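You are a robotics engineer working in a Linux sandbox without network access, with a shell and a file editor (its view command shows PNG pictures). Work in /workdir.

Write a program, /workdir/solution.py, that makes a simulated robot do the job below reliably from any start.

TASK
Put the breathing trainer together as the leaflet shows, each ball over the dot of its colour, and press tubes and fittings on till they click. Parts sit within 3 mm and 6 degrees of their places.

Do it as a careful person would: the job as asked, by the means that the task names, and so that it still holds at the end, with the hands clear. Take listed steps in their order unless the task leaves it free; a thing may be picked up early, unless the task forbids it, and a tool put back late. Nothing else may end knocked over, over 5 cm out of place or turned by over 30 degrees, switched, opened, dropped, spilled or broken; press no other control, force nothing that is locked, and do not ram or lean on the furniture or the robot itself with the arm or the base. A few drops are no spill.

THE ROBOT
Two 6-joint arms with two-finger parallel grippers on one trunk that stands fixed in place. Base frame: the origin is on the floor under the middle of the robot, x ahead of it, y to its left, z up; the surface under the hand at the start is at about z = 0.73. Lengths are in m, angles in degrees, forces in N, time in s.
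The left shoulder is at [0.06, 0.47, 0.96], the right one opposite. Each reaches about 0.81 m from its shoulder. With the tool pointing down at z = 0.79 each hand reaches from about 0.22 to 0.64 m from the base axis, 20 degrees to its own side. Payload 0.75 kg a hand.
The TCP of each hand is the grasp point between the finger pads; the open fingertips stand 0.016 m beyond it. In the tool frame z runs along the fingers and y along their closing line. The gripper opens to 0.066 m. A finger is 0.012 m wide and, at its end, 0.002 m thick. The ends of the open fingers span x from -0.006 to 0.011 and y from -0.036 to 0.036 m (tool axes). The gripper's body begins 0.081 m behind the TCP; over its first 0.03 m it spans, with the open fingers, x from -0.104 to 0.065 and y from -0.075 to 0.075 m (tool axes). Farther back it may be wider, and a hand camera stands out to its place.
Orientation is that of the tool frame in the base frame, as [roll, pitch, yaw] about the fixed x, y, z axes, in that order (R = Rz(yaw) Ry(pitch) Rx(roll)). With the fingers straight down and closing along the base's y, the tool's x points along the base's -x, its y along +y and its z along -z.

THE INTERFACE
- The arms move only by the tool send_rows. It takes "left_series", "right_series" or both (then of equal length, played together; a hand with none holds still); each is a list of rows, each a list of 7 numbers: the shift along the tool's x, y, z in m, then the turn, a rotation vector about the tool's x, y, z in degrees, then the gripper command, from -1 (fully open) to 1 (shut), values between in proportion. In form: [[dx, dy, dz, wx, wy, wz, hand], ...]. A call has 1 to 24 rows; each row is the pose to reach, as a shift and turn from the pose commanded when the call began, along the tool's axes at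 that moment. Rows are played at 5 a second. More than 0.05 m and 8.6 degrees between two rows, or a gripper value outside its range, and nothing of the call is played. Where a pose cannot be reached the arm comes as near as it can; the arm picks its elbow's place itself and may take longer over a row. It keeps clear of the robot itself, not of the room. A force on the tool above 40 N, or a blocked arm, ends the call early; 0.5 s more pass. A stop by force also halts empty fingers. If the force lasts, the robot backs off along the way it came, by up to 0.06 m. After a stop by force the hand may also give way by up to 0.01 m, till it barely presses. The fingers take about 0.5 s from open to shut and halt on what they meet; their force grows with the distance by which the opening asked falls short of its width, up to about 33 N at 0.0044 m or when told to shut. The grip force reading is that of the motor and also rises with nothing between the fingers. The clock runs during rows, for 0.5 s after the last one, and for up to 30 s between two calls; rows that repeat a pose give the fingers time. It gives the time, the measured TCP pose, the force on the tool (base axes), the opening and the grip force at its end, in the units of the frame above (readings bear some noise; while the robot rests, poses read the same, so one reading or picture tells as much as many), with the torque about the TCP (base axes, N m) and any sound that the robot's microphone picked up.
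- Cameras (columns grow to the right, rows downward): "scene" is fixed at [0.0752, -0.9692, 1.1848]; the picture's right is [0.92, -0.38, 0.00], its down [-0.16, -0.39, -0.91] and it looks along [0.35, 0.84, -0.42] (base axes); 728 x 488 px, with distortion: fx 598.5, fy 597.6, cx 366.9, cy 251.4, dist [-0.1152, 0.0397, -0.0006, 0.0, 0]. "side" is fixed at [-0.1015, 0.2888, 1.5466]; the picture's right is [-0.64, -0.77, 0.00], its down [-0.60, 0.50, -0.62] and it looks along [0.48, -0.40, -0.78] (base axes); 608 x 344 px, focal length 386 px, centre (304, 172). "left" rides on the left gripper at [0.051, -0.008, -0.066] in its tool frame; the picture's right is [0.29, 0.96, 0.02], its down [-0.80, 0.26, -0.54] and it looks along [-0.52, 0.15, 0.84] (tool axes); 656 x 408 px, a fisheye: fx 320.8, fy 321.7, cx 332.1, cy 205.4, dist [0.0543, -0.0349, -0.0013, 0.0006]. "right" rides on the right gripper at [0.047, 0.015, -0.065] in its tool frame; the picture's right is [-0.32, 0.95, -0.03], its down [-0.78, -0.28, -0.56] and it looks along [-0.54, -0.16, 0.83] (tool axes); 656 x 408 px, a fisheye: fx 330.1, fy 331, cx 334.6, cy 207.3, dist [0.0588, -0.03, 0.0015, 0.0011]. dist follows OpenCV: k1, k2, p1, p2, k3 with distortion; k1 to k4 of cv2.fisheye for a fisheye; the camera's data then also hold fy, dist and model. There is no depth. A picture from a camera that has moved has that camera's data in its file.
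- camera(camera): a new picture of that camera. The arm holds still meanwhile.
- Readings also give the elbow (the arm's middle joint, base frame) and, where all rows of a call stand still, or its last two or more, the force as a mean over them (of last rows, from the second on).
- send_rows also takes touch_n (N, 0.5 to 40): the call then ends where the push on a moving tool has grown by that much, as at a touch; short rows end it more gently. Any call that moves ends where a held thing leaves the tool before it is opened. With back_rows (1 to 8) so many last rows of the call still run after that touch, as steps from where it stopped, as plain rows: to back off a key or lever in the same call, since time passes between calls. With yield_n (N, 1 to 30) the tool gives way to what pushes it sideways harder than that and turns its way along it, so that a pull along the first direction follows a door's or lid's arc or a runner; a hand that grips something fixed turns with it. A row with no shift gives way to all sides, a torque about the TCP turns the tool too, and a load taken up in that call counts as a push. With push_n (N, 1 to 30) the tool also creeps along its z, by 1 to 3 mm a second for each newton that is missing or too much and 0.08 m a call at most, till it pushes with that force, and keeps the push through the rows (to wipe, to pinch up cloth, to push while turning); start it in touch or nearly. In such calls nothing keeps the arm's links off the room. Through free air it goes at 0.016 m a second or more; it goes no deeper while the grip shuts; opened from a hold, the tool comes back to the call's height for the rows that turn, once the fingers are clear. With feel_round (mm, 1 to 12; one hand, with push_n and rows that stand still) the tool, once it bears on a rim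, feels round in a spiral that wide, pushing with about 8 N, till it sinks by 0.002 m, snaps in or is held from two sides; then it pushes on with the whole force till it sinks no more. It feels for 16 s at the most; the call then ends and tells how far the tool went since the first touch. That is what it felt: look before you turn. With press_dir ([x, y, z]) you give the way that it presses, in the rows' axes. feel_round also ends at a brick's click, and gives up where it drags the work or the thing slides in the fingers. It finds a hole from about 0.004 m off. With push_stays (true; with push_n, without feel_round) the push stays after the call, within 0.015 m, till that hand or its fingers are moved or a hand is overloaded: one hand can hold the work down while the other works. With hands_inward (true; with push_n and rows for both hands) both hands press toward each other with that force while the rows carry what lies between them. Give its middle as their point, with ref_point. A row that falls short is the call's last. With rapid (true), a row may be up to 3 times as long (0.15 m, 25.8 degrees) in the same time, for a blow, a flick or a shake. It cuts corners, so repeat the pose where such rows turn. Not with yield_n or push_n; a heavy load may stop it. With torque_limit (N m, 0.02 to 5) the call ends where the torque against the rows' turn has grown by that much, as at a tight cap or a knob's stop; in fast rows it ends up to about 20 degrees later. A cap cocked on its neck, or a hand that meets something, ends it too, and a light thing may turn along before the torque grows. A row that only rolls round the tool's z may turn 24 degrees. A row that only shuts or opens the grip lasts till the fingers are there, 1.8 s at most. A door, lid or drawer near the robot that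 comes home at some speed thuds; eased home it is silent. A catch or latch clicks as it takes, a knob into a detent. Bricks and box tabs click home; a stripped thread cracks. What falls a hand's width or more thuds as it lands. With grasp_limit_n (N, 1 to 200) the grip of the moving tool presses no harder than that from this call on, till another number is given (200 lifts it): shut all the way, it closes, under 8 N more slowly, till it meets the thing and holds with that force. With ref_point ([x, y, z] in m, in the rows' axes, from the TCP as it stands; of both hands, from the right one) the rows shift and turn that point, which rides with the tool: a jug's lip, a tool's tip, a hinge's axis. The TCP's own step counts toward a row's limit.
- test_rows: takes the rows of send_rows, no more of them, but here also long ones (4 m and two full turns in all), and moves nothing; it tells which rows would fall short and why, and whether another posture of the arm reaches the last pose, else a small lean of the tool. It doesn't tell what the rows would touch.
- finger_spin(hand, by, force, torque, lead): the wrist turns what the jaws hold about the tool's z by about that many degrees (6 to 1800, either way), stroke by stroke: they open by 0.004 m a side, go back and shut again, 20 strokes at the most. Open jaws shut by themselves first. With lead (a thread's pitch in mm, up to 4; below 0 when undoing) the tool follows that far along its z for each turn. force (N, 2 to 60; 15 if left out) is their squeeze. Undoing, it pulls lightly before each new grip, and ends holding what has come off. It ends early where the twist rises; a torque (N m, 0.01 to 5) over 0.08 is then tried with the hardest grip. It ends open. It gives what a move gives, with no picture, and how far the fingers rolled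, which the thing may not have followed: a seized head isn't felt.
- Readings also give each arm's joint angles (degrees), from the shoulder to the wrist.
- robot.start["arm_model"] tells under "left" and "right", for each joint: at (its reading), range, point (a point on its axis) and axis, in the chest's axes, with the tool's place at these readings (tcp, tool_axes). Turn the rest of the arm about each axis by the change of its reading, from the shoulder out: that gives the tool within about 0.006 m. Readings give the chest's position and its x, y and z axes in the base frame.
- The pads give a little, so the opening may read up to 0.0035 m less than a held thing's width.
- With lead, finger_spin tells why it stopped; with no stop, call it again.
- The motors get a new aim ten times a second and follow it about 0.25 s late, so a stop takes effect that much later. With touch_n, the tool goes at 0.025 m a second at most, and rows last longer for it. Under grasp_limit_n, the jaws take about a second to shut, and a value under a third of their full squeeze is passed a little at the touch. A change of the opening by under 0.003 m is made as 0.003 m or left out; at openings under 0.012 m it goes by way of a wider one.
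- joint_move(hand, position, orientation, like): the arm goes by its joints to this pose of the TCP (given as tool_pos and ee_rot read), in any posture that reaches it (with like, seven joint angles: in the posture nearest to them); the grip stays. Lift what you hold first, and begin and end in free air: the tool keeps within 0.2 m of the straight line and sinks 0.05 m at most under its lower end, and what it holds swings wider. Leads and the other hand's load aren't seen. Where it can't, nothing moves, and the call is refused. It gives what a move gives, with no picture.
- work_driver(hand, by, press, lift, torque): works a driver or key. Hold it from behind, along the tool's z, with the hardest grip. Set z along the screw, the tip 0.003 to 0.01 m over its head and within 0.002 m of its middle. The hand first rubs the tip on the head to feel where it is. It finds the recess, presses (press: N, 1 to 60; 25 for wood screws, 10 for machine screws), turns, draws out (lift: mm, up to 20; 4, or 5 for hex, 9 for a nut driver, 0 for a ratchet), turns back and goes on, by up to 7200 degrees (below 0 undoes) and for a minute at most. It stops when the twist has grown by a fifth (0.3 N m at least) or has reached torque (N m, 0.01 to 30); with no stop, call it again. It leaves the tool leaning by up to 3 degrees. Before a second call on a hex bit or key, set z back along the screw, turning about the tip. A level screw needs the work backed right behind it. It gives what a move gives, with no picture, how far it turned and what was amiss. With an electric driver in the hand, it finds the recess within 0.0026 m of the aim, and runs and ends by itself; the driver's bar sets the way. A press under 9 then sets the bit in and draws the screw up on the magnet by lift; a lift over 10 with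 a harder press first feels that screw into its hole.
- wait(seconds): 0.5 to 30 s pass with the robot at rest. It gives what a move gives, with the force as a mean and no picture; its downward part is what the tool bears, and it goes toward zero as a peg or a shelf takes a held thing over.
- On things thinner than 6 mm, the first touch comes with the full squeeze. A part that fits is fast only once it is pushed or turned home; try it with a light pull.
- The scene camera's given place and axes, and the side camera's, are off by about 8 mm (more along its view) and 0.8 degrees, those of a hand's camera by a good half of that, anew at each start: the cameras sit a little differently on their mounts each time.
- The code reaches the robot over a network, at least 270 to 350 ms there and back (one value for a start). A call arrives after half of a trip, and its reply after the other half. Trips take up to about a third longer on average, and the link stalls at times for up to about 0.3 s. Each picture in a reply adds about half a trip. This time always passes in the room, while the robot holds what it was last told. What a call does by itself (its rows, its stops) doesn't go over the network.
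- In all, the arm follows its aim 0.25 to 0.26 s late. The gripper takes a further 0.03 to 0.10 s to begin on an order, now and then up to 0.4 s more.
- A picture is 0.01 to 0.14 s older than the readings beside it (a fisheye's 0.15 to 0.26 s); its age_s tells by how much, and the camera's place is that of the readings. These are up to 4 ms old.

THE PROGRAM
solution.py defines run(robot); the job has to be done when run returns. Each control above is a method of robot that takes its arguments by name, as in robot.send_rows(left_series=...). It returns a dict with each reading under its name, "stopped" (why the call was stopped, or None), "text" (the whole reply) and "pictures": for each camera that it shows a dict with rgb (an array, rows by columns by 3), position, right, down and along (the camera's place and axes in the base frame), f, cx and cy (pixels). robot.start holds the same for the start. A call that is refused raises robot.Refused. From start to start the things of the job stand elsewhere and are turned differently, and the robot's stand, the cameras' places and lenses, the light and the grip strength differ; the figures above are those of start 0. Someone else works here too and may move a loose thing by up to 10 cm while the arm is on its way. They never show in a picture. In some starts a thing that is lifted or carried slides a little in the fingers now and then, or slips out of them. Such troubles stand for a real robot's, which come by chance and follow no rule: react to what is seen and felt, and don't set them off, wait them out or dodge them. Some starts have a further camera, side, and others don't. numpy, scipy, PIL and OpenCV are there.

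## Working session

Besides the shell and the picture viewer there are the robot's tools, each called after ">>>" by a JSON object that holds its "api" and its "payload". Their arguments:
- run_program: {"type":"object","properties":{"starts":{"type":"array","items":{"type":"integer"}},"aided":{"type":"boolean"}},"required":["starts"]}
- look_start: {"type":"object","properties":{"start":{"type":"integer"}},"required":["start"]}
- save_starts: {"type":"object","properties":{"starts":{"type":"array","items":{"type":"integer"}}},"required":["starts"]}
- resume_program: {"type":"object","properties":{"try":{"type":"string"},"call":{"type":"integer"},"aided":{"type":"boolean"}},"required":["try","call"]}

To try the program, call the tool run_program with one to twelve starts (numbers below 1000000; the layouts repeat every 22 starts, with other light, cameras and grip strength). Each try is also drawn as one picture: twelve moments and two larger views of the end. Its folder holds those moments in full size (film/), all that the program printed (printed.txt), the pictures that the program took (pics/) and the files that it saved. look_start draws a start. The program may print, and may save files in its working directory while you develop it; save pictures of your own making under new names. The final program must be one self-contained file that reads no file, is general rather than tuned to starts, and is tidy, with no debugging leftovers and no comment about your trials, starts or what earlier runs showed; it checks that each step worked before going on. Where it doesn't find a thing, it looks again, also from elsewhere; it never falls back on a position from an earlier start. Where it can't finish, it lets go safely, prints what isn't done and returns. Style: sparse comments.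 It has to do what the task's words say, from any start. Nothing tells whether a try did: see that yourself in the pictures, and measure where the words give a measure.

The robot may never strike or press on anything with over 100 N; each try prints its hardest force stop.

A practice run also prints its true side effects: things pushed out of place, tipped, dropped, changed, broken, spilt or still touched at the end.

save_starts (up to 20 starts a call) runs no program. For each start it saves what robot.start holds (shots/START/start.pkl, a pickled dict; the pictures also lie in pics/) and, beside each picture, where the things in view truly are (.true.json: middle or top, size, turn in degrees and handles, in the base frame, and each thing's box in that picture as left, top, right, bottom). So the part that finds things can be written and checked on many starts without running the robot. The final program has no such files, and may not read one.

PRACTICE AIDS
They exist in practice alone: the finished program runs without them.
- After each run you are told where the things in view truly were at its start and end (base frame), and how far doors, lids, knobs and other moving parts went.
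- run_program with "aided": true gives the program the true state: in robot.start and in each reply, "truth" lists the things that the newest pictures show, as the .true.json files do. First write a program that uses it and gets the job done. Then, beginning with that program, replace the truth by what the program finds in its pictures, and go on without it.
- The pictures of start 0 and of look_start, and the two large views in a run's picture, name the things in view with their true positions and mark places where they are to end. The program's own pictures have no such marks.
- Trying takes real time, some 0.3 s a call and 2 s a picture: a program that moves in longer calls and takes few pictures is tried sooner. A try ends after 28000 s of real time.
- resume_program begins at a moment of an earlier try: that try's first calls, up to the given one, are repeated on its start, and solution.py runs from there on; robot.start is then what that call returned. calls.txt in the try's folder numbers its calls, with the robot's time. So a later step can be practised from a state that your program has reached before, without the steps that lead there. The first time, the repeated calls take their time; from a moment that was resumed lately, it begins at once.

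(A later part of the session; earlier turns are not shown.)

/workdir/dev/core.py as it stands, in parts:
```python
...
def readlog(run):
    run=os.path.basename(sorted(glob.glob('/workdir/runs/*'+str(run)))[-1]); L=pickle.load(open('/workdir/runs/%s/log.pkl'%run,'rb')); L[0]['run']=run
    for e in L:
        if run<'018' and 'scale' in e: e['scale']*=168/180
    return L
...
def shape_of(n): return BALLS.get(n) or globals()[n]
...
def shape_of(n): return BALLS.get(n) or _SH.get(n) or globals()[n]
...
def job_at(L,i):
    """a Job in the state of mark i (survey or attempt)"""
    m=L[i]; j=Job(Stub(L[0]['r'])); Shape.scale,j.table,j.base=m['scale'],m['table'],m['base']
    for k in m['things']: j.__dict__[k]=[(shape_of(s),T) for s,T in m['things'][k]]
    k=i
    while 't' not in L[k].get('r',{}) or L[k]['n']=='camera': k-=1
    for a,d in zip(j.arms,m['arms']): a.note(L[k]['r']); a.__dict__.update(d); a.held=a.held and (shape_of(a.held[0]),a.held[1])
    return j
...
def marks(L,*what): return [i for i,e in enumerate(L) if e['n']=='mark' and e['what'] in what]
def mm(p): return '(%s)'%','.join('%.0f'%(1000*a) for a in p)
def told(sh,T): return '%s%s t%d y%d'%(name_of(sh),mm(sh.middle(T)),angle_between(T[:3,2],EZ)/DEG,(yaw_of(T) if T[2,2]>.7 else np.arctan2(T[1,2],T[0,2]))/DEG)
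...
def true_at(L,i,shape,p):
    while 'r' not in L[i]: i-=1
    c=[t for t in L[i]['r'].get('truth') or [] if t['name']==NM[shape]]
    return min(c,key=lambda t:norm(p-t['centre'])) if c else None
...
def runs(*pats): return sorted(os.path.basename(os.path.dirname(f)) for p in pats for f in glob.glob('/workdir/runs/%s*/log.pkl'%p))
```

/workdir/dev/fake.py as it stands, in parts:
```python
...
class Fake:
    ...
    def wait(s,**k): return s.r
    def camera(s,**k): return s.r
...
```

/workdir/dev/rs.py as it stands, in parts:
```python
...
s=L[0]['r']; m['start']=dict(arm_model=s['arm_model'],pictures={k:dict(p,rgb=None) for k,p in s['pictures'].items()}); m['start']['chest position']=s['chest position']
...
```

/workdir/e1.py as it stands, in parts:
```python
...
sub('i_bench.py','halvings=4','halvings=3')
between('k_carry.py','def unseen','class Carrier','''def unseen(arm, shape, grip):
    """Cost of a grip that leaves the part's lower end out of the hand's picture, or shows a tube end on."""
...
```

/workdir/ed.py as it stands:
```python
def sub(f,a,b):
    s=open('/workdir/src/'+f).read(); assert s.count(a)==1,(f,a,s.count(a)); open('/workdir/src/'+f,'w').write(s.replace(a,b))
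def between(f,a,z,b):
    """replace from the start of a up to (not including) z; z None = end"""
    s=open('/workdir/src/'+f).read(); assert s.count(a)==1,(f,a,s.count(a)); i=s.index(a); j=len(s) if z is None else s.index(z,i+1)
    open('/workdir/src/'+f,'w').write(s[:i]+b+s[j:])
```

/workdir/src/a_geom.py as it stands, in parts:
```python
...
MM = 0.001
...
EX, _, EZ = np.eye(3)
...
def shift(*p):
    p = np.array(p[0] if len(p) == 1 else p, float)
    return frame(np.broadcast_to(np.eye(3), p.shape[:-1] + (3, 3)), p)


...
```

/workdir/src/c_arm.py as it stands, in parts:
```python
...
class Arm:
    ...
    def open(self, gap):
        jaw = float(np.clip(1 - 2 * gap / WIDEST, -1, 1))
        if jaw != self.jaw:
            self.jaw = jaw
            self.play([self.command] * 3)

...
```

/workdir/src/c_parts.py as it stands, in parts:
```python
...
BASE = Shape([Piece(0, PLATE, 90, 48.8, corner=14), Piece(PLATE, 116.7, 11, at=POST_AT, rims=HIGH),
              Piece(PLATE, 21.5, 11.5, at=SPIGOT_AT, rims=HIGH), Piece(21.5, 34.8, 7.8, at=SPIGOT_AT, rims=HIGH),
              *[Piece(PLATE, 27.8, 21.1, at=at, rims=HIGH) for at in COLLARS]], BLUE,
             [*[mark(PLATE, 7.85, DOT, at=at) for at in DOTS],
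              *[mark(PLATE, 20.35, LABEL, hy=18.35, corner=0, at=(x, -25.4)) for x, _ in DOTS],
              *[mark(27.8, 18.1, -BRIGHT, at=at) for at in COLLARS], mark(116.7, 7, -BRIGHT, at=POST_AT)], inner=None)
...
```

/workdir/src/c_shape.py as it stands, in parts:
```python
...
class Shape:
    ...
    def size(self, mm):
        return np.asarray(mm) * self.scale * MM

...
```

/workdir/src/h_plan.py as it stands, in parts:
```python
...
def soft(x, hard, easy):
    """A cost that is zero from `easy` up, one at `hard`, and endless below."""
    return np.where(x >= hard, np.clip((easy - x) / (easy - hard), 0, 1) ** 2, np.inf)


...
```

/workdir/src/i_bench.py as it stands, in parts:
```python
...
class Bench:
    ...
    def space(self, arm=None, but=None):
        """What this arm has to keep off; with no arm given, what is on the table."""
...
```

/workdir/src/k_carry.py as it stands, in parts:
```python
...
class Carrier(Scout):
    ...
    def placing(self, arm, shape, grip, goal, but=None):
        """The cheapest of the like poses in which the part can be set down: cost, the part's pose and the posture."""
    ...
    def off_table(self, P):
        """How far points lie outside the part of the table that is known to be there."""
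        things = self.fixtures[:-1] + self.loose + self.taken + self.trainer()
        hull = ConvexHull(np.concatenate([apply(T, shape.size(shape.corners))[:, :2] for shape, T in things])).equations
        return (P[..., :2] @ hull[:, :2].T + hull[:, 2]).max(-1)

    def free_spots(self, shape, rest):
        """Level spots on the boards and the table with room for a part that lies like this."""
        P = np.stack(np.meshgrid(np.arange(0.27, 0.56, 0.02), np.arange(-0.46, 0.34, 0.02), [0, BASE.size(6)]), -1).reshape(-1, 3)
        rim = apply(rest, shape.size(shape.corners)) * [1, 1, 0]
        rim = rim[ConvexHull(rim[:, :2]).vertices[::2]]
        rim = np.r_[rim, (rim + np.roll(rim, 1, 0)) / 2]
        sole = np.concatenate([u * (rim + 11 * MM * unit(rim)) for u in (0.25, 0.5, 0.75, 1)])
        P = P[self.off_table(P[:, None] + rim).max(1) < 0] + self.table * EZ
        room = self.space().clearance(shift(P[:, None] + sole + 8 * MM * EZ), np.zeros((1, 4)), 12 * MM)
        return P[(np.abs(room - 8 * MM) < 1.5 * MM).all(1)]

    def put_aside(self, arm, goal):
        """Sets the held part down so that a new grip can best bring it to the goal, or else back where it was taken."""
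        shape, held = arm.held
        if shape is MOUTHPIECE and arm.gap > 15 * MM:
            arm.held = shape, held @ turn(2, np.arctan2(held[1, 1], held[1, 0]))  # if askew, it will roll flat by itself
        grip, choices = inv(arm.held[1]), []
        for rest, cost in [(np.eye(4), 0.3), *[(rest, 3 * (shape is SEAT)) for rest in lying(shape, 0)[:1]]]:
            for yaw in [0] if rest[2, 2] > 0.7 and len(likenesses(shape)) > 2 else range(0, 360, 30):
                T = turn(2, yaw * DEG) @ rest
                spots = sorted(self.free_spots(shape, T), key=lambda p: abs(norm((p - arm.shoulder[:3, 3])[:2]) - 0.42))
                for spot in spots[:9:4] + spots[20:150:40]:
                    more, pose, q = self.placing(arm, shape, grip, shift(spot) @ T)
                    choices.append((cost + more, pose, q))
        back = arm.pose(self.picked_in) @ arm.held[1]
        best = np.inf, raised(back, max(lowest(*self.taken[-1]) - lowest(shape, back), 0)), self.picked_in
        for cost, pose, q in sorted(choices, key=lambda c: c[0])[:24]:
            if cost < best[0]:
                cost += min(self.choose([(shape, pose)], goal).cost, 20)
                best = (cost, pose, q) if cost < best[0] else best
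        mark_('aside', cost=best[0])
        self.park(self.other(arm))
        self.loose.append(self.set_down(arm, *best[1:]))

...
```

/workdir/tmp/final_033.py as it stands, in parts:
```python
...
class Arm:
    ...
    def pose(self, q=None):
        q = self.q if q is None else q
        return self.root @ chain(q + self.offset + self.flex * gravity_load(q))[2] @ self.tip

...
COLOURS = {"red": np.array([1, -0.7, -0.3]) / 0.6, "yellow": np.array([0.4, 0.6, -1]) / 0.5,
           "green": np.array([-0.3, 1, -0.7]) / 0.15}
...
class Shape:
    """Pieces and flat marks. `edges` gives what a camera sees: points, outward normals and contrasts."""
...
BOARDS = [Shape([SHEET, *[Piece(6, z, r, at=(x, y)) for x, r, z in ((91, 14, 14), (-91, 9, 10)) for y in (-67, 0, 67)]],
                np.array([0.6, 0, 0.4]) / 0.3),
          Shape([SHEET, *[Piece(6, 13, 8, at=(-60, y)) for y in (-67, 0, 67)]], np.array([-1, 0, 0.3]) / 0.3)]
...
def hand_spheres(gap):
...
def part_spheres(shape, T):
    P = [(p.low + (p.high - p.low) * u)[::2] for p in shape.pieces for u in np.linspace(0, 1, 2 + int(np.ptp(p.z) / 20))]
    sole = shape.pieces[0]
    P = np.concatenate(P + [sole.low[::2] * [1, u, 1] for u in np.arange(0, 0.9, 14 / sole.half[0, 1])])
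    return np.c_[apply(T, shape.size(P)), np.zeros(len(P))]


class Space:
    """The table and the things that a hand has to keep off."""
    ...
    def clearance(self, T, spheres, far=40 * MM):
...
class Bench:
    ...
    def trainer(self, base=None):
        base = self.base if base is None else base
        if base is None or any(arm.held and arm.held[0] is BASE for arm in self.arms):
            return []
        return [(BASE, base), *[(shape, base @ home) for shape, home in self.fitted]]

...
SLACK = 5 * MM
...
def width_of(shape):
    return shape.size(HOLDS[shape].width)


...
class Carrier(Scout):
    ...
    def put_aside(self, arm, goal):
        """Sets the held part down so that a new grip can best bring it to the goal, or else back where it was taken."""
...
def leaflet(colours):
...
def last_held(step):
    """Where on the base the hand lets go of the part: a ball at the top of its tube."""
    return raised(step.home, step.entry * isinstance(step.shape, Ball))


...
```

View /workdir/tmp/a.png

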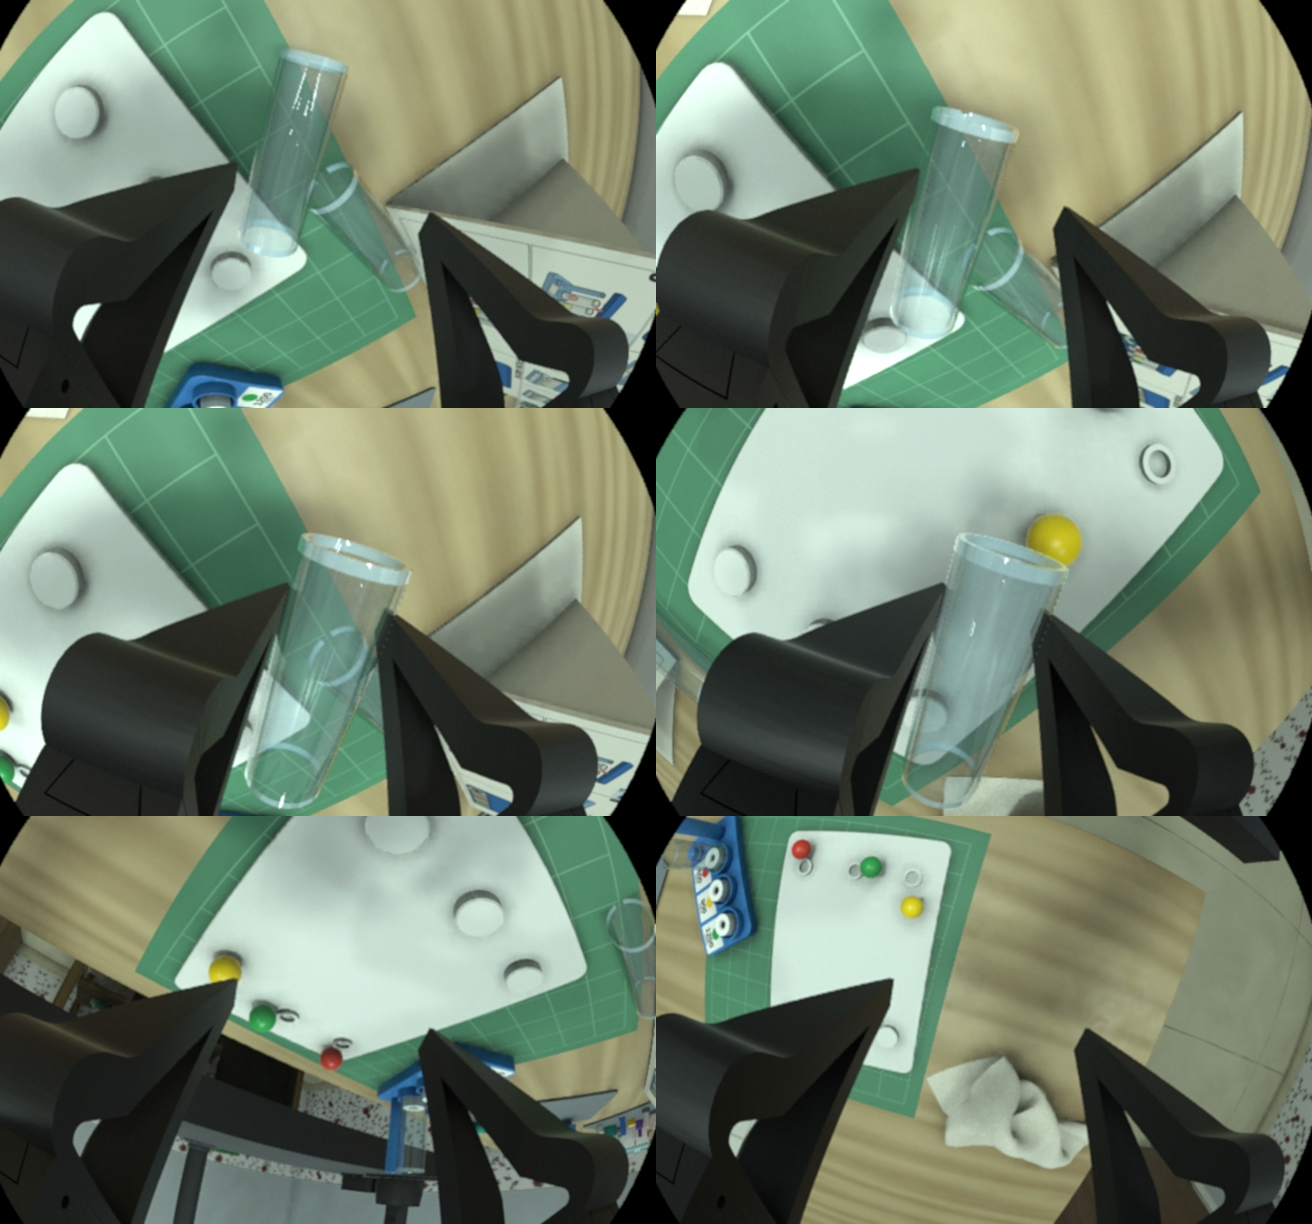

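```bash
cd /workdir && python - <<'E'
import json,glob,os
calls=[l.split() for l in open('/workdir/runs/033_start334/calls.txt')]
cams=[c for c in calls if c[3]=='camera']
fs=[f for f in sorted(glob.glob('/workdir/runs/033_start334/pics/*.json'),key=lambda f:int(os.path.basename(f).split('_')[0])) if not os.path.basename(f).startswith('000')]
print(len(cams),len(fs))
for c,f in zip(cams,fs):
    if 280<int(os.path.basename(f).split('_')[0])<326: print(c,os.path.basename(f))
E
sed -n 222,262p runs/033_start334/calls.txt | tr '\n' ';'; cat dev/log.py; cat dev/rs.py; cd dev; cat > t64.py <<'E'
# how far parts went after being put aside
from core import *
for r in runs('022','025','026','028','03'):
    L=readlog(r)
    for i in marks(L,'aside'):
        sh=next(L[k]['shape'] for k in range(i,0,-1) if L[k]['n']=='mark' and L[k]['what']=='held'); side=next(L[k]['side'] for k in range(i,0,-1) if L[k]['n']=='mark' and L[k]['what']=='held')
        seq=[]; g0=None
        for k in range(i,min(i+40,len(L))):
            rr=L[k].get('r',{})
            if 't' in rr and L[k]['n']!='camera' and rr.get('truth'):
                g=rr[side+'_finger_gap']; g0=g0 or g
                p=np.array(rr[side+'_tool_pos']) if not seq or g<g0+.003 else seq[-1][1]
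                t=true_at(L,k,shape_of(sh),p)
                if t: seq.append((g,np.array(t['centre']),t['tilt'],bool(rr['stopped']),np.array(rr[side+'_tool_pos'])))
        o=next((n for n,s in enumerate(seq) if s[0]>g0+.003),None)
        if o: print(r,i,sh,'at',mm(seq[o-1][1]),'t%d'%seq[o-1][2],'stop' if seq[o-1][3] else '','gap%.0f'%(1000*seq[o][0]),'then',[mm(s[1]-seq[o-1][1]) for s in seq[o:o+4]])
E
python t64.py
```

```text
243 243
['251', '409.8', 's', 'camera'] 289_left.json
['255', '414.7', 's', 'camera'] 293_left.json
['263', '426.5', 's', 'camera'] 301_left.json
['268', '443.8', 's', 'camera'] 307_left.json
['276', '459.9', 's', 'camera'] 315_left.json
['279', '465.5', 's', 'camera'] 319_left.json
['282', '469.9', 's', 'camera'] 322_left.json
['285', '473.3', 's', 'camera'] 325_left.json
222 357.6 s send_rows;223 358.7 s joint_move;224 363.1 s send_rows;225 364.2 s joint_move;226 365.6 s wait;227 365.9 s camera;228 368.3 s send_rows;229 369.6 s wait;230 370.0 s camera;231 374.2 s joint_move;232 375.6 s wait;233 375.9 s camera;234 377.8 s send_rows;235 379.7 s send_rows;236 381.5 s send_rows;237 383.2 s send_rows;238 385.0 s send_rows;239 386.7 s send_rows;240 388.5 s send_rows;241 390.4 s send_rows;242 392.2 s send_rows;243 394.1 s send_rows;244 395.7 s send_rows;245 398.3 s send_rows;246 402.1 s joint_move;247 404.3 s joint_move;248 406.4 s joint_move;249 408.1 s send_rows;250 409.4 s wait;251 409.8 s camera;252 411.7 s send_rows;253 413.0 s joint_move;254 414.3 s wait;255 414.7 s camera;256 416.5 s send_rows;257 417.8 s send_rows;258 419.2 s send_rows;259 421.2 s send_rows;260 422.8 s send_rows;261 424.9 s send_rows;262 426.2 s wait;
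import os as _os, pickle as _pk, time as _time, traceback as _tb
np.set_printoptions(precision=2, suppress=True, linewidth=200)
LOG = []; STATE = globals().get("STATE", {}); _LAST = [0]
def name_of(shape):
    return next((k for k, v in [*globals().items(), *BALLS.items(), ('B0', BOARDS[0]), ('B1', BOARDS[1]), ('U0', UNSEEN[0][0]), ('U1', UNSEEN[1][0])] if v is shape), None)
def shape_of(n): return {'B0': BOARDS[0], 'B1': BOARDS[1], 'U0': UNSEEN[0][0], 'U1': UNSEEN[1][0], **BALLS, **globals()}[n]
class Logged:
    def __init__(s, r): s._r = r; s.start = dict(r.start, **STATE.get("start", {})); s.Refused = r.Refused; LOG.append(dict(n='start', kw={}, r=dict(s.start))); s.truth = r.start.get('truth')
    def __getattr__(s, n):
        def call(**kw):
            if len(LOG) > 3200: raise KeyError('too long')
            try: r = getattr(s._r, n)(**kw)
            except s.Refused as e:
                LOG.append(dict(n=n, kw=kw, refused=str(e))); raise
            LOG.append(dict(n=n, kw=kw, r=dict(r)))
            if r.get('pictures'):
                _os.makedirs('mine', exist_ok=True); LOG[-1]['r']['pictures'] = {}; _LAST[0] = len(LOG) - 1
                for k, p in r['pictures'].items():
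                    f = 'mine/%04d_%s.png' % (len(LOG) - 1, k); cv2.imwrite(f, np.ascontiguousarray(p['rgb'][..., ::-1])); LOG[-1]['r']['pictures'][k] = dict(p, rgb=f)
            if r.get('truth'): s.truth = r['truth']
            return r
        return call
_vi = View.__init__
def _vinit(s, *a): _vi(s, *a); s.index = _LAST[0]
View.__init__ = _vinit
_names = lambda things: [(name_of(s), T) for s, T in things]
_ARM = ('eye', 'offset', 'flex', 'root', 'tip', 'heading', 'friction', 'doubt', 'jaw', 'command', 'clicks')
def mark_(n, **kw):
    if 'shape' in kw: kw['shape'] = name_of(kw['shape'])
    for k in ('loose', 'fitted'):
        if k in kw: kw[k] = _names(kw[k])
    if 'arm' in kw:
        a = kw.pop('arm'); kw.update(side=a.side, pose=a.pose(), gap=a.gap, cal={k: a.__dict__[k] for k in _ARM[:5]}, command=a.command.copy(), q=a.q.copy(), held=a.held and a.held[1], force=a.force)
    if 'job' in kw:
        j = kw.pop('job'); kw.update(table=j.table, base=j.base, things={k: _names(j.__dict__[k]) for k in ('fixtures', 'loose', 'fitted')},
            arms=[copy.deepcopy(dict({k: a.__dict__[k] for k in _ARM}, held=a.held and _names([a.held])[0])) for a in j.arms])
    if kw.get('problem') is not None:
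        kw['where'] = [f.name for f in _tb.extract_tb(kw['problem'].__traceback__)][1:]; kw['problem'] = str(kw['problem'])
    LOG.append(dict(n='mark', what=n, scale=Shape.scale, **kw))
    if n == 'attempt':
        dump()
        if STATE.get('name') == kw['name'] and kw['attempt'] < STATE['attempt']: raise Trouble('resumed')
def dump(): _pk.dump(LOG, open('log.pkl', 'wb'))
if STATE:
    def _survey(j):
        Shape.scale, j.table, j.base = STATE['scale'], STATE['table'], STATE['base']
        for k in ('fixtures', 'loose'): j.__dict__[k] = [(shape_of(s), T) for s, T in STATE['things'][k]]
        for a, d in zip(j.arms, STATE['arms']): a.__dict__.update(d); a.held = a.held and (shape_of(a.held[0]), a.held[1])
        j.settled = j.awkward(j.base); return list(COLOURS)
    Job.prepare = _survey; _fit = Job.fit
    def _fit2(j, step):
        k = len(j.fitted) - len(STATE['things']['fitted'])
        if 0 <= k < STATE.get('count', 99): _fit(j, step)
    Job.fit = _fit2
_run = run
def run(robot):
    try: _run(Logged(robot))
    except Exception: _tb.print_exc(limit=-3)
    dump()
from core import *
import base64
L=readlog(sys.argv[1]); i=int(sys.argv[2]); m=dict(L[i]); assert 'things' in m
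if len(sys.argv)>3: m['count']=int(sys.argv[3])
s=L[0]['r']; m['start']=dict(arm_model=s['arm_model'],pictures={k:dict(p,rgb=None) for k,p in s['pictures'].items()}); m['start']['chest position']=s['chest position']
print(L[0]['run'],'call',sum(e['n']!='mark' and 'refused' not in e for e in L[1:i]))
open('/workdir/dev/state.py','w').write('\nimport base64, pickle\nSTATE = pickle.loads(base64.b64decode(%r))\n'%base64.b64encode(pickle.dumps(m)))
022_start242 925 NECK at (453,-435,746) t90  gap33 then ['(-2,0,0)', '(-2,0,0)', '(-2,0,0)', '(-2,0,0)']
022_start245 931 MOUTHPIECE at (407,-312,779) t100 stop gap39 then ['(27,-3,-35)', '(27,-2,-35)', '(27,-2,-35)', '(27,-2,-35)']
022_start249 677 TUBE at (413,-220,757) t80  gap47 then ['(-4,-6,-2)', '(-9,-23,-9)', '(-9,-23,-9)', '(-9,-23,-9)']
022_start249 1127 NECK at (410,-461,748) t90 stop gap35 then ['(6,0,0)', '(6,0,0)', '(6,0,0)', '(6,0,0)']
022_start249 1221 MOUTHPIECE at (352,-360,746) t95  gap41 then ['(0,0,0)', '(-1,0,0)', '(-1,0,0)', '(-1,0,0)']
022_start251 776 MOUTHPIECE at (430,-136,744) t98  gap40 then ['(0,-1,-1)', '(0,-1,-1)', '(0,-1,-1)', '(0,-1,-1)']
022_start253 369 TUBE at (331,-62,782) t179  gap45 then ['(-1,0,0)', '(-1,0,0)', '(-1,0,0)', '(-1,0,0)']
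022_start254 872 MOUTHPIECE at (449,-418,738) t97  gap36 then ['(0,0,0)', '(0,0,0)', '(0,0,0)', '(0,0,0)']
025_start253 359 TUBE at (331,-62,782) t179  gap45 then ['(0,1,0)', '(0,1,0)', '(0,1,0)', '(0,1,0)']
025_start253 459 TUBE at (333,-66,783) t179  gap45 then ['(-1,-1,-1)', '(-1,1,38)', '(-1,1,38)', '(5,11,92)']
025_start256 533 TUBE at (313,77,771) t0  gap45 then ['(0,-1,0)', '(0,-1,0)', '(0,-1,0)', '(0,-1,0)']
025_start258 494 TUBE at (470,118,787) t174  gap45 then ['(-5,1,-1)', '(-7,2,-2)', '(-7,2,-2)', '(-7,2,-2)']
025_start259 896 MOUTHPIECE at (389,-534,761) t55  gap40 then ['(8,-1,-15)']
025_start259 908 MOUTHPIECE at (389,-534,761) t55  gap40 then ['(8,-1,-15)', '(8,-3,-15)', '(8,-3,-15)', '(8,-3,-15)']
025_start259 920 MOUTHPIECE at (389,-534,761) t55  gap40 then ['(8,-1,-15)', '(8,-3,-15)', '(8,-3,-15)', '(8,-3,-15)']
025_start259 932 MOUTHPIECE at (389,-534,761) t55  gap40 then ['(8,-1,-15)', '(8,-3,-15)', '(8,-3,-15)', '(8,-3,-15)']
025_start259 933 MOUTHPIECE at (389,-534,761) t55  gap40 then ['(8,-1,-15)', '(8,-3,-15)', '(8,-3,-15)', '(8,-3,-15)']
025_start260 484 TUBE at (342,223,767) t94 stop gap46 then ['(2,6,-4)', '(1,15,-5)', '(1,15,-5)', '(1,15,-5)']
025_start268 380 TUBE at (449,281,758) t90  gap46 then ['(-1,1,0)', '(-1,1,0)', '(-1,1,0)', '(-1,1,0)']
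026_start259 1065 MOUTHPIECE at (410,-401,749) t98 stop gap40 then ['(0,-3,-3)', '(-1,-3,-3)', '(-1,-3,-3)']
026_start262 808 MOUTHPIECE at (376,-176,736) t97  gap35 then ['(0,0,0)', '(0,0,0)', '(0,0,0)', '(0,0,0)']
026_start264 773 NECK at (412,-275,741) t92  gap34 then ['(-3,-2,-1)', '(-3,-2,-1)', '(-3,-2,-1)', '(-3,-2,-1)']
028_start271 430 TUBE at (470,-239,748) t90  gap47 then ['(7,4,0)', '(6,4,0)', '(6,4,0)', '(6,4,0)']
028_start273 768 MOUTHPIECE at (555,-396,745) t98  gap40 then ['(-1,1,-2)', '(-1,1,-2)', '(-1,1,-2)', '(-1,1,-2)']
028_start275 366 TUBE at (414,140,758) t92 stop gap45 then ['(0,2,0)', '(0,2,0)', '(0,2,0)', '(0,2,0)']
028_start275 462 TUBE at (414,139,758) t88  gap45 then ['(0,3,0)', '(0,3,0)', '(0,3,0)', '(0,3,0)']
028_start276 831 MOUTHPIECE at (408,-279,733) t97  gap40 then ['(0,0,0)', '(0,0,0)', '(0,0,0)', '(0,0,0)']
028_start278 877 MOUTHPIECE at (512,-401,733) t100  gap40 then ['(1,0,-2)', '(1,0,-2)', '(1,0,-2)', '(1,0,-2)']
028_start284 804 MOUTHPIECE at (479,-435,736) t98  gap36 then ['(0,0,0)', '(0,0,0)', '(0,0,0)', '(0,0,0)']
030_start303 820 MOUTHPIECE at (453,-462,760) t2  gap40 then ['(-1,0,0)', '(-1,0,0)', '(-1,0,0)', '(-1,0,0)']
031_start311 875 MOUTHPIECE at (507,-381,744) t97  gap39 then ['(-1,0,0)', '(-1,0,0)', '(-1,0,0)', '(-1,0,0)']
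031_start312 408 TUBE at (450,180,758) t90  gap46 then ['(0,0,0)', '(0,0,0)', '(0,0,0)', '(0,0,0)']
031_start315 527 TUBE at (410,-239,748) t90  gap47 then ['(1,2,0)', '(1,2,0)', '(1,2,0)', '(1,2,0)']
031_start315 878 NECK at (513,-283,743) t92 stop gap35 then ['(2,5,-1)', '(2,5,-1)', '(2,5,-1)', '(2,5,-1)']
031_start317 744 MOUTHPIECE at (551,-398,743) t98  gap40 then ['(0,1,0)', '(0,1,0)', '(0,1,0)', '(0,1,0)']
031_start319 369 TUBE at (314,36,754) t86 stop gap45 then ['(-7,-4,-1)', '(-6,-3,-1)', '(-6,-3,-1)', '(-6,-3,-1)']
031_start319 468 TUBE at (308,-37,799) t178  gap45 then ['(6,1,-17)', '(6,1,-17)', '(6,1,-17)', '(6,1,-17)']
032_start320 851 MOUTHPIECE at (449,-379,738) t97  gap40 then ['(0,0,0)', '(0,0,0)', '(0,0,0)', '(0,0,0)']
032_start322 822 MOUTHPIECE at (472,-120,732) t96  gap39 then ['(0,0,-1)', '(0,0,-1)', '(0,0,-1)', '(0,0,-1)']
032_start325 818 MOUTHPIECE at (472,-381,747) t98  gap31 then ['(0,0,-1)', '(1,0,-1)', '(1,0,-1)', '(1,0,-1)']
032_start326 426 TUBE at (461,303,762) t91  gap46 then ['(1,-1,-1)', '(1,-1,-1)', '(1,-1,-1)', '(1,-1,-1)']
032_start328 811 MOUTHPIECE at (499,-136,736) t95  gap39 then ['(0,0,0)', '(0,0,0)', '(0,0,0)', '(0,0,0)']
032_start329 422 TUBE at (432,278,745) t90  gap45 then ['(3,-5,0)', '(2,-3,0)', '(2,-3,0)', '(2,-3,0)']
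```

```bash
cd /workdir && sed -n 263,277p runs/033_start334/calls.txt | tr '\n' ';'; cat > solution.py <<'E'
def show(tag, r):
    print(tag, r.get("left_tool_pos"), r.get("left_ee_rot"), r.get("left_finger_gap"), r.get("left_ft_force"), r.get("stopped"), r.get("heard"),
          [(t["name"][:6], t["centre"], t["tilt"], t["yaw"]) for t in r.get("truth") or [] if t["name"] in ("clear tube", "yellow ball") and t["centre"][1] > 0.15])
def run(robot):
    show("start", robot.start)
    for c in ("left", "scene", "right"):
        show(c, robot.camera(camera=c))
    show("open", robot.send_rows(left_series=[[0] * 6 + [1 - 2 * 46 / 66]] * 3))
    for _ in range(3):
        show("wait", robot.wait(seconds=0.5))
    robot.camera(camera="left")
E
```

```text
263 426.5 s camera;264 439.6 s send_rows;265 441.1 s send_rows;266 442.1 s joint_move;267 443.5 s wait;268 443.8 s camera;269 446.3 s send_rows;270 448.2 s send_rows;271 449.9 s send_rows;272 452.8 s send_rows;273 456.6 s joint_move;274 458.2 s send_rows;275 459.6 s wait;276 459.9 s camera;277 463.8 s joint_move;
```

>>> {"api": "resume_program", "payload": {"try": "033_start334", "call": 270, "aided": true}}

```text
start 334: the program ran to its end; ended at 456 s after 8 calls; force stops 0; side effects: bt tube2 is still touched; picture: runs/034_start334/film.png
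truly, at the start (base frame, m): breathing trainer base middle [0.431, -0.066, 0.793], turned 54.0 degrees; ball seat middle [0.483, 0.19, 0.752], turned -20.0 degrees; red ball middle [0.337, 0.112, 0.753], turned -126.0 degrees; ball seat middle [0.373, 0.309, 0.746], turned -69.0 degrees; yellow ball middle [0.411, 0.236, 0.753], turned 169.0 degrees; ball seat middle [0.432, 0.107, 0.752], turned -37.0 degrees; green ball middle [0.344, 0.202, 0.753], turned -4.0 degrees; clear tube middle [0.557, 0.279, 0.758], turned 172.0 degrees; clear tube middle [0.599, 0.185, 0.755], turned -40.0 degrees; clear tube middle [0.62, 0.109, 0.752], turned 12.0 degrees; trainer head middle [0.454, -0.412, 0.752], turned 28.0 degrees; round filter middle [0.446, -0.243, 0.76], turned -7.0 degrees; ribbed neck middle [0.356, -0.275, 0.752], turned 56.0 degrees; flat mouthpiece middle [0.312, -0.312, 0.748], turned -120.0 degrees; grey fittings board middle [0.467, -0.305, 0.742], turned -107.0 degrees; white tube board middle [0.438, 0.189, 0.742], turned -85.0 degrees
truly, at the end (base frame, m): breathing trainer base middle [0.39, -0.019, 0.793], turned 30.0 degrees; ball seat middle [0.358, -0.015, 0.764], turned -96.0 degrees; red ball middle [0.337, 0.112, 0.753], turned -126.0 degrees; ball seat middle [0.398, 0.007, 0.764], turned -40.0 degrees; yellow ball middle [0.4, 0.246, 0.753], turned -161.0 degrees; ball seat middle [0.437, 0.03, 0.764], turned 97.0 degrees; green ball middle [0.344, 0.202, 0.753], turned -4.0 degrees; clear tube middle [0.358, -0.015, 0.802], turned 50.0 degrees; clear tube middle [0.464, 0.246, 0.761], turned 120.0 degrees; clear tube middle [0.62, 0.109, 0.752], turned 12.0 degrees; trainer head middle [0.454, -0.412, 0.752], turned 28.0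 degrees; round filter middle [0.446, -0.243, 0.76], turned -7.0 degrees; ribbed neck middle [0.356, -0.275, 0.752], turned 56.0 degrees; flat mouthpiece middle [0.312, -0.312, 0.748], turned -120.0 degrees; white tube board middle [0.438, 0.189, 0.742], turned -85.0 degrees; muslin cloth middle [0.574, 0.428, 0.758], its own corners [[0.595, 0.436, 0.736], [0.561, 0.317, 0.736], [0.645, 0.378, 0.736], [0.574, 0.553, 0.736]], 25% lying open
start [0.4492, 0.2321, 0.7698] [179.6, -11.8, -146.8] 0.032 [0.0, 1.2, 5.3] stopped in row 2 (left hand): the force on the tool changed by as much as was asked; the commanded pose now lies on the row's line, as far along as the tool got None [('yellow', [0.408, 0.238, 0.753], 14, 169.0), ('clear ', [0.468, 0.241, 0.762], 85, 122.0)]
left None None None None None None [('yellow', [0.408, 0.238, 0.753], 14, 169.0), ('clear ', [0.468, 0.241, 0.762], 85, 122.0)]
scene None None None None None None [('yellow', [0.408, 0.238, 0.753], 14, 169.0), ('clear ', [0.468, 0.241, 0.762], 85, 122.0)]
right None None None None None None [('yellow', [0.408, 0.238, 0.753], 14, 169.0), ('clear ', [0.468, 0.241, 0.762], 85, 122.0)]
open [0.4492, 0.2321, 0.7698] [179.6, -11.8, -146.8] 0.0459 [-1.1, 0.9, -0.2] None None [('yellow', [0.4, 0.246, 0.753], 70, -161.0), ('clear ', [0.464, 0.246, 0.761], 86, 120.0)]
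wait [0.4492, 0.2321, 0.7698] [179.6, -11.8, -146.8] 0.0459 [-1.6, 0.7, -0.7] None None [('yellow', [0.4, 0.246, 0.753], 70, -161.0), ('clear ', [0.464, 0.246, 0.761], 86, 120.0)]
wait [0.4492, 0.2321, 0.7698] [179.6, -11.8, -146.8] 0.0459 [-1.2, 0.4, -0.5] None None [('yellow', [0.4, 0.246, 0.753], 70, -161.0), ('clear ', [0.464, 0.246, 0.761], 86, 120.0)]
wait [0.4492, 0.2321, 0.7698] [179.6, -11.8, -146.8] 0.0459 [-1.2, 0.5, -0.4] None None [('yellow', [0.4, 0.246, 0.753], 70, -161.0), ('clear ', [0.464, 0.246, 0.761], 86, 120.0)]
```

```bash
cd /workdir && cp tmp/final_033.py solution.py && cat > dev/t65.py <<'E'
# where put_aside would set parts down, at logged moments
from core import *
from multiprocessing import Pool
cv2.setNumThreads(1)
def one(r):
    L=readlog(r); out=[]
    for i in marks(L,'aside')[:2]:
        a=max(k for k in marks(L,'attempt') if k<i); j=job_at(L,a); h=L[max(k for k in marks(L,'held') if k<i)]
        st=[k for k in marks(L,'stock') if a<k<i]
        if st: j.loose=[(shape_of(s),T) for s,T in L[st[-1]]['loose']]
        sh=shape_of(h['shape']); arm=j.arms[h['side']=='right']; arm.q,arm.gap,arm.held=h['q'],h['gap'],(sh,h['T'])
        thing=min((t for t in j.loose if t[0] is sh),key=lambda t:norm(t[1][:3,3]-arm.pose()[:3,3]),default=None)
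        if thing is None: continue
        j.loose=[t for t in j.loose if t is not thing]; j.taken=[(shape_of(s),T) for s,T in L[marks(L,'survey')[0]]['things']['loose']]+[thing]
        j.picked_in=L[max(k for k in marks(L,'shut') if k<i)]['q']
        step=[s for s in leaflet(COLOURS) if s.name==L[a]['name']][0]; got={}
        j.park=lambda a:None; j.set_down=lambda arm,pose,q:(got.update(pose=pose,q=q),(sh,pose))[1]
        import core; core.mark_=lambda n,**k:got.update(k)
        loose=list(j.loose); t0=time.process_time(); j.put_aside(arm,j.base@last_held(step)); dt=time.process_time()-t0
        pegs=[(Shape(s.pieces[1:]),T) for s,T in j.fixtures if s in BOARDS]
        out.append('%s %s cost %.1f  pegs %.0f  hand-loose %.0f  %.0fs'%(r,told(sh,got['pose']),got['cost'],1000*Space(0,pegs).clearance(got['pose'],part_spheres(sh,np.eye(4))),1000*Space(0,loose+j.trainer()).clearance(arm.pose(got['q']),hand_spheres(width_of(sh)+SLACK)),dt))
    return out
for o in Pool(2).imap(one,runs(*sys.argv[1:])):
    for s in o: print(s,flush=True)
E
cd dev && timeout 570 python t65.py 025 026 028 03 | tee ../tmp/t65_old.txt
```

```text
025_start253 TUBE(330,-60,782) t0 y-75 cost 2.1  pegs 40  hand-loose 5  1s
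025_start253 TUBE(330,-60,782) t0 y-30 cost 0.8  pegs 40  hand-loose 27  1s
025_start256 TUBE(310,80,772) t0 y-135 cost 1.0  pegs 40  hand-loose 40  7s
025_start258 TUBE(470,120,786) t0 y-120 cost 0.5  pegs 40  hand-loose 40  1s
025_start259 MOUTHPIECE(470,-380,747) t96 y59 cost 1.8  pegs 40  hand-loose 40  8s
025_start260 TUBE(350,220,762) t90 y180 cost 1.2  pegs -1  hand-loose 40  8s
025_start268 TUBE(450,280,759) t90 y-149 cost 1.2  pegs 24  hand-loose 11  7s
026_start262 MOUTHPIECE(370,-180,737) t96 y0 cost 1.7  pegs 40  hand-loose 40  7s
026_start264 NECK(410,-280,741) t90 y119 cost 1.6  pegs 40  hand-loose 40  6s
028_start271 TUBE(470,-240,748) t90 y-59 cost 1.6  pegs 40  hand-loose 40  8s
028_start273 MOUTHPIECE(550,-400,744) t96 y150 cost 1.7  pegs 40  hand-loose 40  7s
028_start275 TUBE(410,140,756) t90 y180 cost 1.4  pegs -2  hand-loose 40  2s
028_start275 TUBE(410,140,756) t90 y0 cost 1.4  pegs -2  hand-loose 34  4s
028_start276 MOUTHPIECE(410,-280,735) t96 y119 cost 2.0  pegs 40  hand-loose 40  4s
028_start278 MOUTHPIECE(510,-400,732) t96 y-30 cost 1.9  pegs 40  hand-loose 40  6s
028_start284 MOUTHPIECE(470,-440,737) t96 y-30 cost 1.7  pegs 40  hand-loose 40  7s
030_start303 MOUTHPIECE(450,-460,760) t0 y0 cost 0.6  pegs 40  hand-loose 40  3s
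031_start311 MOUTHPIECE(510,-380,746) t96 y90 cost 1.7  pegs 40  hand-loose 40  7s
031_start312 TUBE(450,280,760) t90 y-149 cost 1.2  pegs 24  hand-loose 10  7s
031_start315 TUBE(370,-260,782) t0 y119 cost 0.5  pegs 40  hand-loose 40  7s
031_start315 NECK(510,-280,743) t90 y150 cost 1.3  pegs 40  hand-loose 40  6s
031_start317 MOUTHPIECE(550,-400,745) t96 y150 cost 1.7  pegs 40  hand-loose 40  6s
031_start319 TUBE(310,40,751) t90 y119 cost 1.8  pegs 13  hand-loose 13  1s
031_start319 TUBE(530,-40,782) t0 y-30 cost 1.5  pegs 39  hand-loose 40  1s
032_start320 MOUTHPIECE(450,-380,742) t96 y119 cost 1.8  pegs 40  hand-loose 40  7s
032_start322 MOUTHPIECE(470,-120,733) t96 y-90 cost 1.6  pegs 40  hand-loose 22  6s
032_start325 MOUTHPIECE(470,-380,746) t96 y59 cost 2.1  pegs 40  hand-loose 40  8s
032_start326 TUBE(470,300,761) t90 y29 cost 1.2  pegs 6  hand-loose 40  4s
032_start328 MOUTHPIECE(490,-140,738) t96 y180 cost 1.7  pegs 40  hand-loose 40  7s
032_start329 TUBE(430,280,746) t90 y29 cost 1.5  pegs 14  hand-loose 30  9s
```

```bash
cd /workdir && cat > e_.py <<'E'
from ed import *
between('k_carry.py','    def free_spots(self, shape, rest):','    def put_aside','''    def free_spots(self, shape, rest):
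        """Level spots on the boards and the table with room for a part that lies like this, and a cost for each."""
        P = np.stack(np.meshgrid(np.arange(0.27, 0.56, 0.02), np.arange(-0.46, 0.34, 0.02), [0, BASE.size(6)]), -1).reshape(-1, 3)
        cells = np.round(part_spheres(shape, rest)[:, :3] * [1, 1, 0] / (8 * MM))
        sole = 8 * MM * np.unique(np.concatenate([cells + (x, y, 0) for x in (-1, 0, 1) for y in (-1, 0, 1)]), axis=0)
        P = P[self.off_table(P[:, None] + sole).max(1) < 5 * MM] + self.table * EZ
        over, point = P[:, None] + sole + 8 * MM * EZ, np.zeros((1, 4))
        level = (np.abs(self.space().clearance(shift(over), point, 12 * MM) - 8 * MM) < 1.5 * MM).all(1)
        room = Space(0, self.loose + self.trainer()).clearance(shift(over[level]), point).min(1)
        return zip(P[level], soft(room, 0, 40 * MM))

''')
sub('k_carry.py','''                spots = sorted(self.free_spots(shape, T), key=lambda p: abs(norm((p - arm.shoulder[:3, 3])[:2]) - 0.42))
                for spot in spots[:9:4] + spots[20:150:40]:
                    more, pose, q = self.placing(arm, shape, grip, shift(spot) @ T)
                    choices.append((cost + more, pose, q))
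''','''                spots = sorted(self.free_spots(shape, T), key=lambda s: abs(norm(s[0][:2] - arm.shoulder[:2, 3]) - 0.42) + s[1] / 4)
                for spot, crowding in spots[:9:4] + spots[20:150:30]:
                    more, pose, q = self.placing(arm, shape, grip, shift(spot) @ T)
                    choices.append((cost + crowding + more, pose, q))
''')
E
python e_.py; cd dev && timeout 570 python t65.py 025 026 028 03 | tee ../tmp/t65_new.txt; python rep.py 031_start319 marks,truth,calls 455 485 | cut -c1-200
```

```text
025_start253 TUBE(627,97,750) t89 y-137 cost inf  pegs 35  hand-loose 12  1s
025_start253 TUBE(550,-40,782) t0 y0 cost 2.5  pegs 38  hand-loose 20  1s
025_start256 TUBE(290,80,772) t0 y-149 cost 0.9  pegs 40  hand-loose 40  5s
025_start258 TUBE(510,120,786) t0 y14 cost 0.6  pegs 40  hand-loose 12  2s
025_start259 MOUTHPIECE(450,-380,747) t96 y59 cost 1.8  pegs 40  hand-loose 40  7s
025_start260 TUBE(550,60,756) t90 y119 cost 1.5  pegs 40  hand-loose 35  3s
025_start268 TUBE(470,220,759) t90 y90 cost 1.4  pegs 22  hand-loose 20  2s
026_start262 MOUTHPIECE(510,-440,737) t96 y-30 cost 1.7  pegs 40  hand-loose 40  7s
026_start264 NECK(410,-280,741) t90 y119 cost 1.6  pegs 40  hand-loose 40  6s
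028_start271 TUBE(430,-280,781) t0 y105 cost 0.5  pegs 40  hand-loose 40  7s
028_start273 MOUTHPIECE(550,-400,744) t96 y-120 cost 1.7  pegs 40  hand-loose 40  7s
028_start275 TUBE(627,96,749) t89 y-136 cost inf  pegs 36  hand-loose 8  1s
028_start275 TUBE(550,-80,782) t0 y-14 cost 2.5  pegs 40  hand-loose 13  2s
028_start276 MOUTHPIECE(430,-280,735) t96 y119 cost 2.0  pegs 40  hand-loose 40  5s
028_start278 MOUTHPIECE(470,-400,732) t96 y-30 cost 1.9  pegs 40  hand-loose 40  6s
028_start284 MOUTHPIECE(490,-440,737) t96 y-30 cost 1.7  pegs 40  hand-loose 40  7s
030_start303 MOUTHPIECE(330,-160,760) t0 y59 cost 0.6  pegs 40  hand-loose 24  2s
031_start311 MOUTHPIECE(510,-420,746) t96 y-30 cost 1.7  pegs 40  hand-loose 40  7s
031_start312 TUBE(450,160,760) t90 y180 cost 1.2  pegs 21  hand-loose 35  4s
031_start315 TUBE(390,-260,782) t0 y119 cost 0.5  pegs 40  hand-loose 40  6s
031_start315 NECK(490,-260,743) t90 y-59 cost 1.3  pegs 40  hand-loose 40  6s
031_start317 MOUTHPIECE(550,-420,745) t96 y-120 cost 1.7  pegs 40  hand-loose 40  6s
031_start319 TUBE(629,97,749) t89 y-135 cost inf  pegs 40  hand-loose 5  1s
031_start319 TUBE(550,-40,782) t0 y-30 cost 2.1  pegs 40  hand-loose 40  1s
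032_start320 MOUTHPIECE(450,-400,742) t96 y119 cost 1.8  pegs 40  hand-loose 40  6s
032_start322 MOUTHPIECE(470,-400,733) t96 y-90 cost 1.6  pegs 40  hand-loose 40  6s
032_start325 MOUTHPIECE(450,-400,746) t96 y59 cost 2.1  pegs 40  hand-loose 40  8s
032_start326 TUBE(310,40,787) t0 y-90 cost 1.5  pegs 40  hand-loose 20  2s
032_start328 MOUTHPIECE(510,-440,738) t96 y-120 cost 1.8  pegs 40  hand-loose 40  7s
032_start329 TUBE(350,60,740) t90 y59 cost 1.7  pegs 40  hand-loose 24  5s
457 sight l TUBE 0.58 246.0 [-0.  -0.1  0.1] [-0.1  0.   0.2] TUBE(641,38,749) t90 y70
458    send_rows l (650,70,779) gap 48.0 [-6.3  4.2  1. ] 
459    send_rows l (651,70,764) gap 48.0 [-8.   5.   5.7] 
460    send_rows l (652,69,764) gap 47.7 [-4.   2.4  6.1] 
460 STOPPED stopped in row 3 (left hand): the force on the tool changed by as much as was asked; the c
461 down [ 1.8 -0.9  2.5] lean 43
462   TRUTH send_rows tube(656,34,752) t87 y179
462    send_rows l (651,69,765) gap 31.5 [-4.2  2.6  1.8] 
463 shut 31.5
464   TRUTH send_rows tube(658,32,802) t88 y178 leaflet(771,-181,867) t0 y-90
464    send_rows l (654,67,815) gap 31.5 [ 8.1 -5.8 -3.1] 
467 held l TUBE 0.54 0.54 [-1.7  1.6  4.4] [-1.4 -6.3  3.6] 
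468 aside 0.8
469   TRUTH send_rows tube(668,25,885) t85 y-177
469    send_rows l (663,61,895) gap 31.2 [ 2.3 -1.7 -2.2] 
470   TRUTH joint_move tube(668,26,879) t85 y-177
470    joint_move l (662,62,889) gap 31.2 [0.1 0.6 1.5] 
471   TRUTH send_rows tube(321,-58,1022) t159 y6
471    send_rows l (315,-31,1049) gap 31.2 [ 2.7 -5.4 -0.9] 
472    joint_move l (314,-31,1050) gap 31.2 [ 2.  -4.9 -2.3] 
473   TRUTH send_rows tube(312,-45,817) t179 y4
473    send_rows l (310,-28,851) gap 31.2 [-0.6  0.7  0.7] 
474    joint_move l (311,-27,850) gap 31.2 [-0.7  1.6  1.4] 
477 held l TUBE 0.33 0.21 [15.4  1.5 15.1] [-1.2  1.6 -1.4] 
478   TRUTH send_rows tube(308,-38,815) t177 y3
478    send_rows l (306,-20,848) gap 31.2 [ 0.4 -0.3  1.7] 
479   TRUTH send_rows tube(308,-37,799) t178 y3
479    send_rows l (307,-19,833) gap 31.2 [-1.9  3.3  2.9] 
480   TRUTH send_rows tube(314,-36,782) t180 y14
480    send_rows l (307,-19,833) gap 45.3 [-1.6  1.7  2.1] 
481    send_rows l (308,-20,903) gap 45.3 [ 0.1 -0.4 -4. ] 
482 choose 0.2
483    joint_move l (380,534,1089) gap 45.3 [ 1.3 -0.1 -2.1] 
484    joint_move r (313,-36,888) gap 65.4 [-2.9 -4.1 -0.2] 
```

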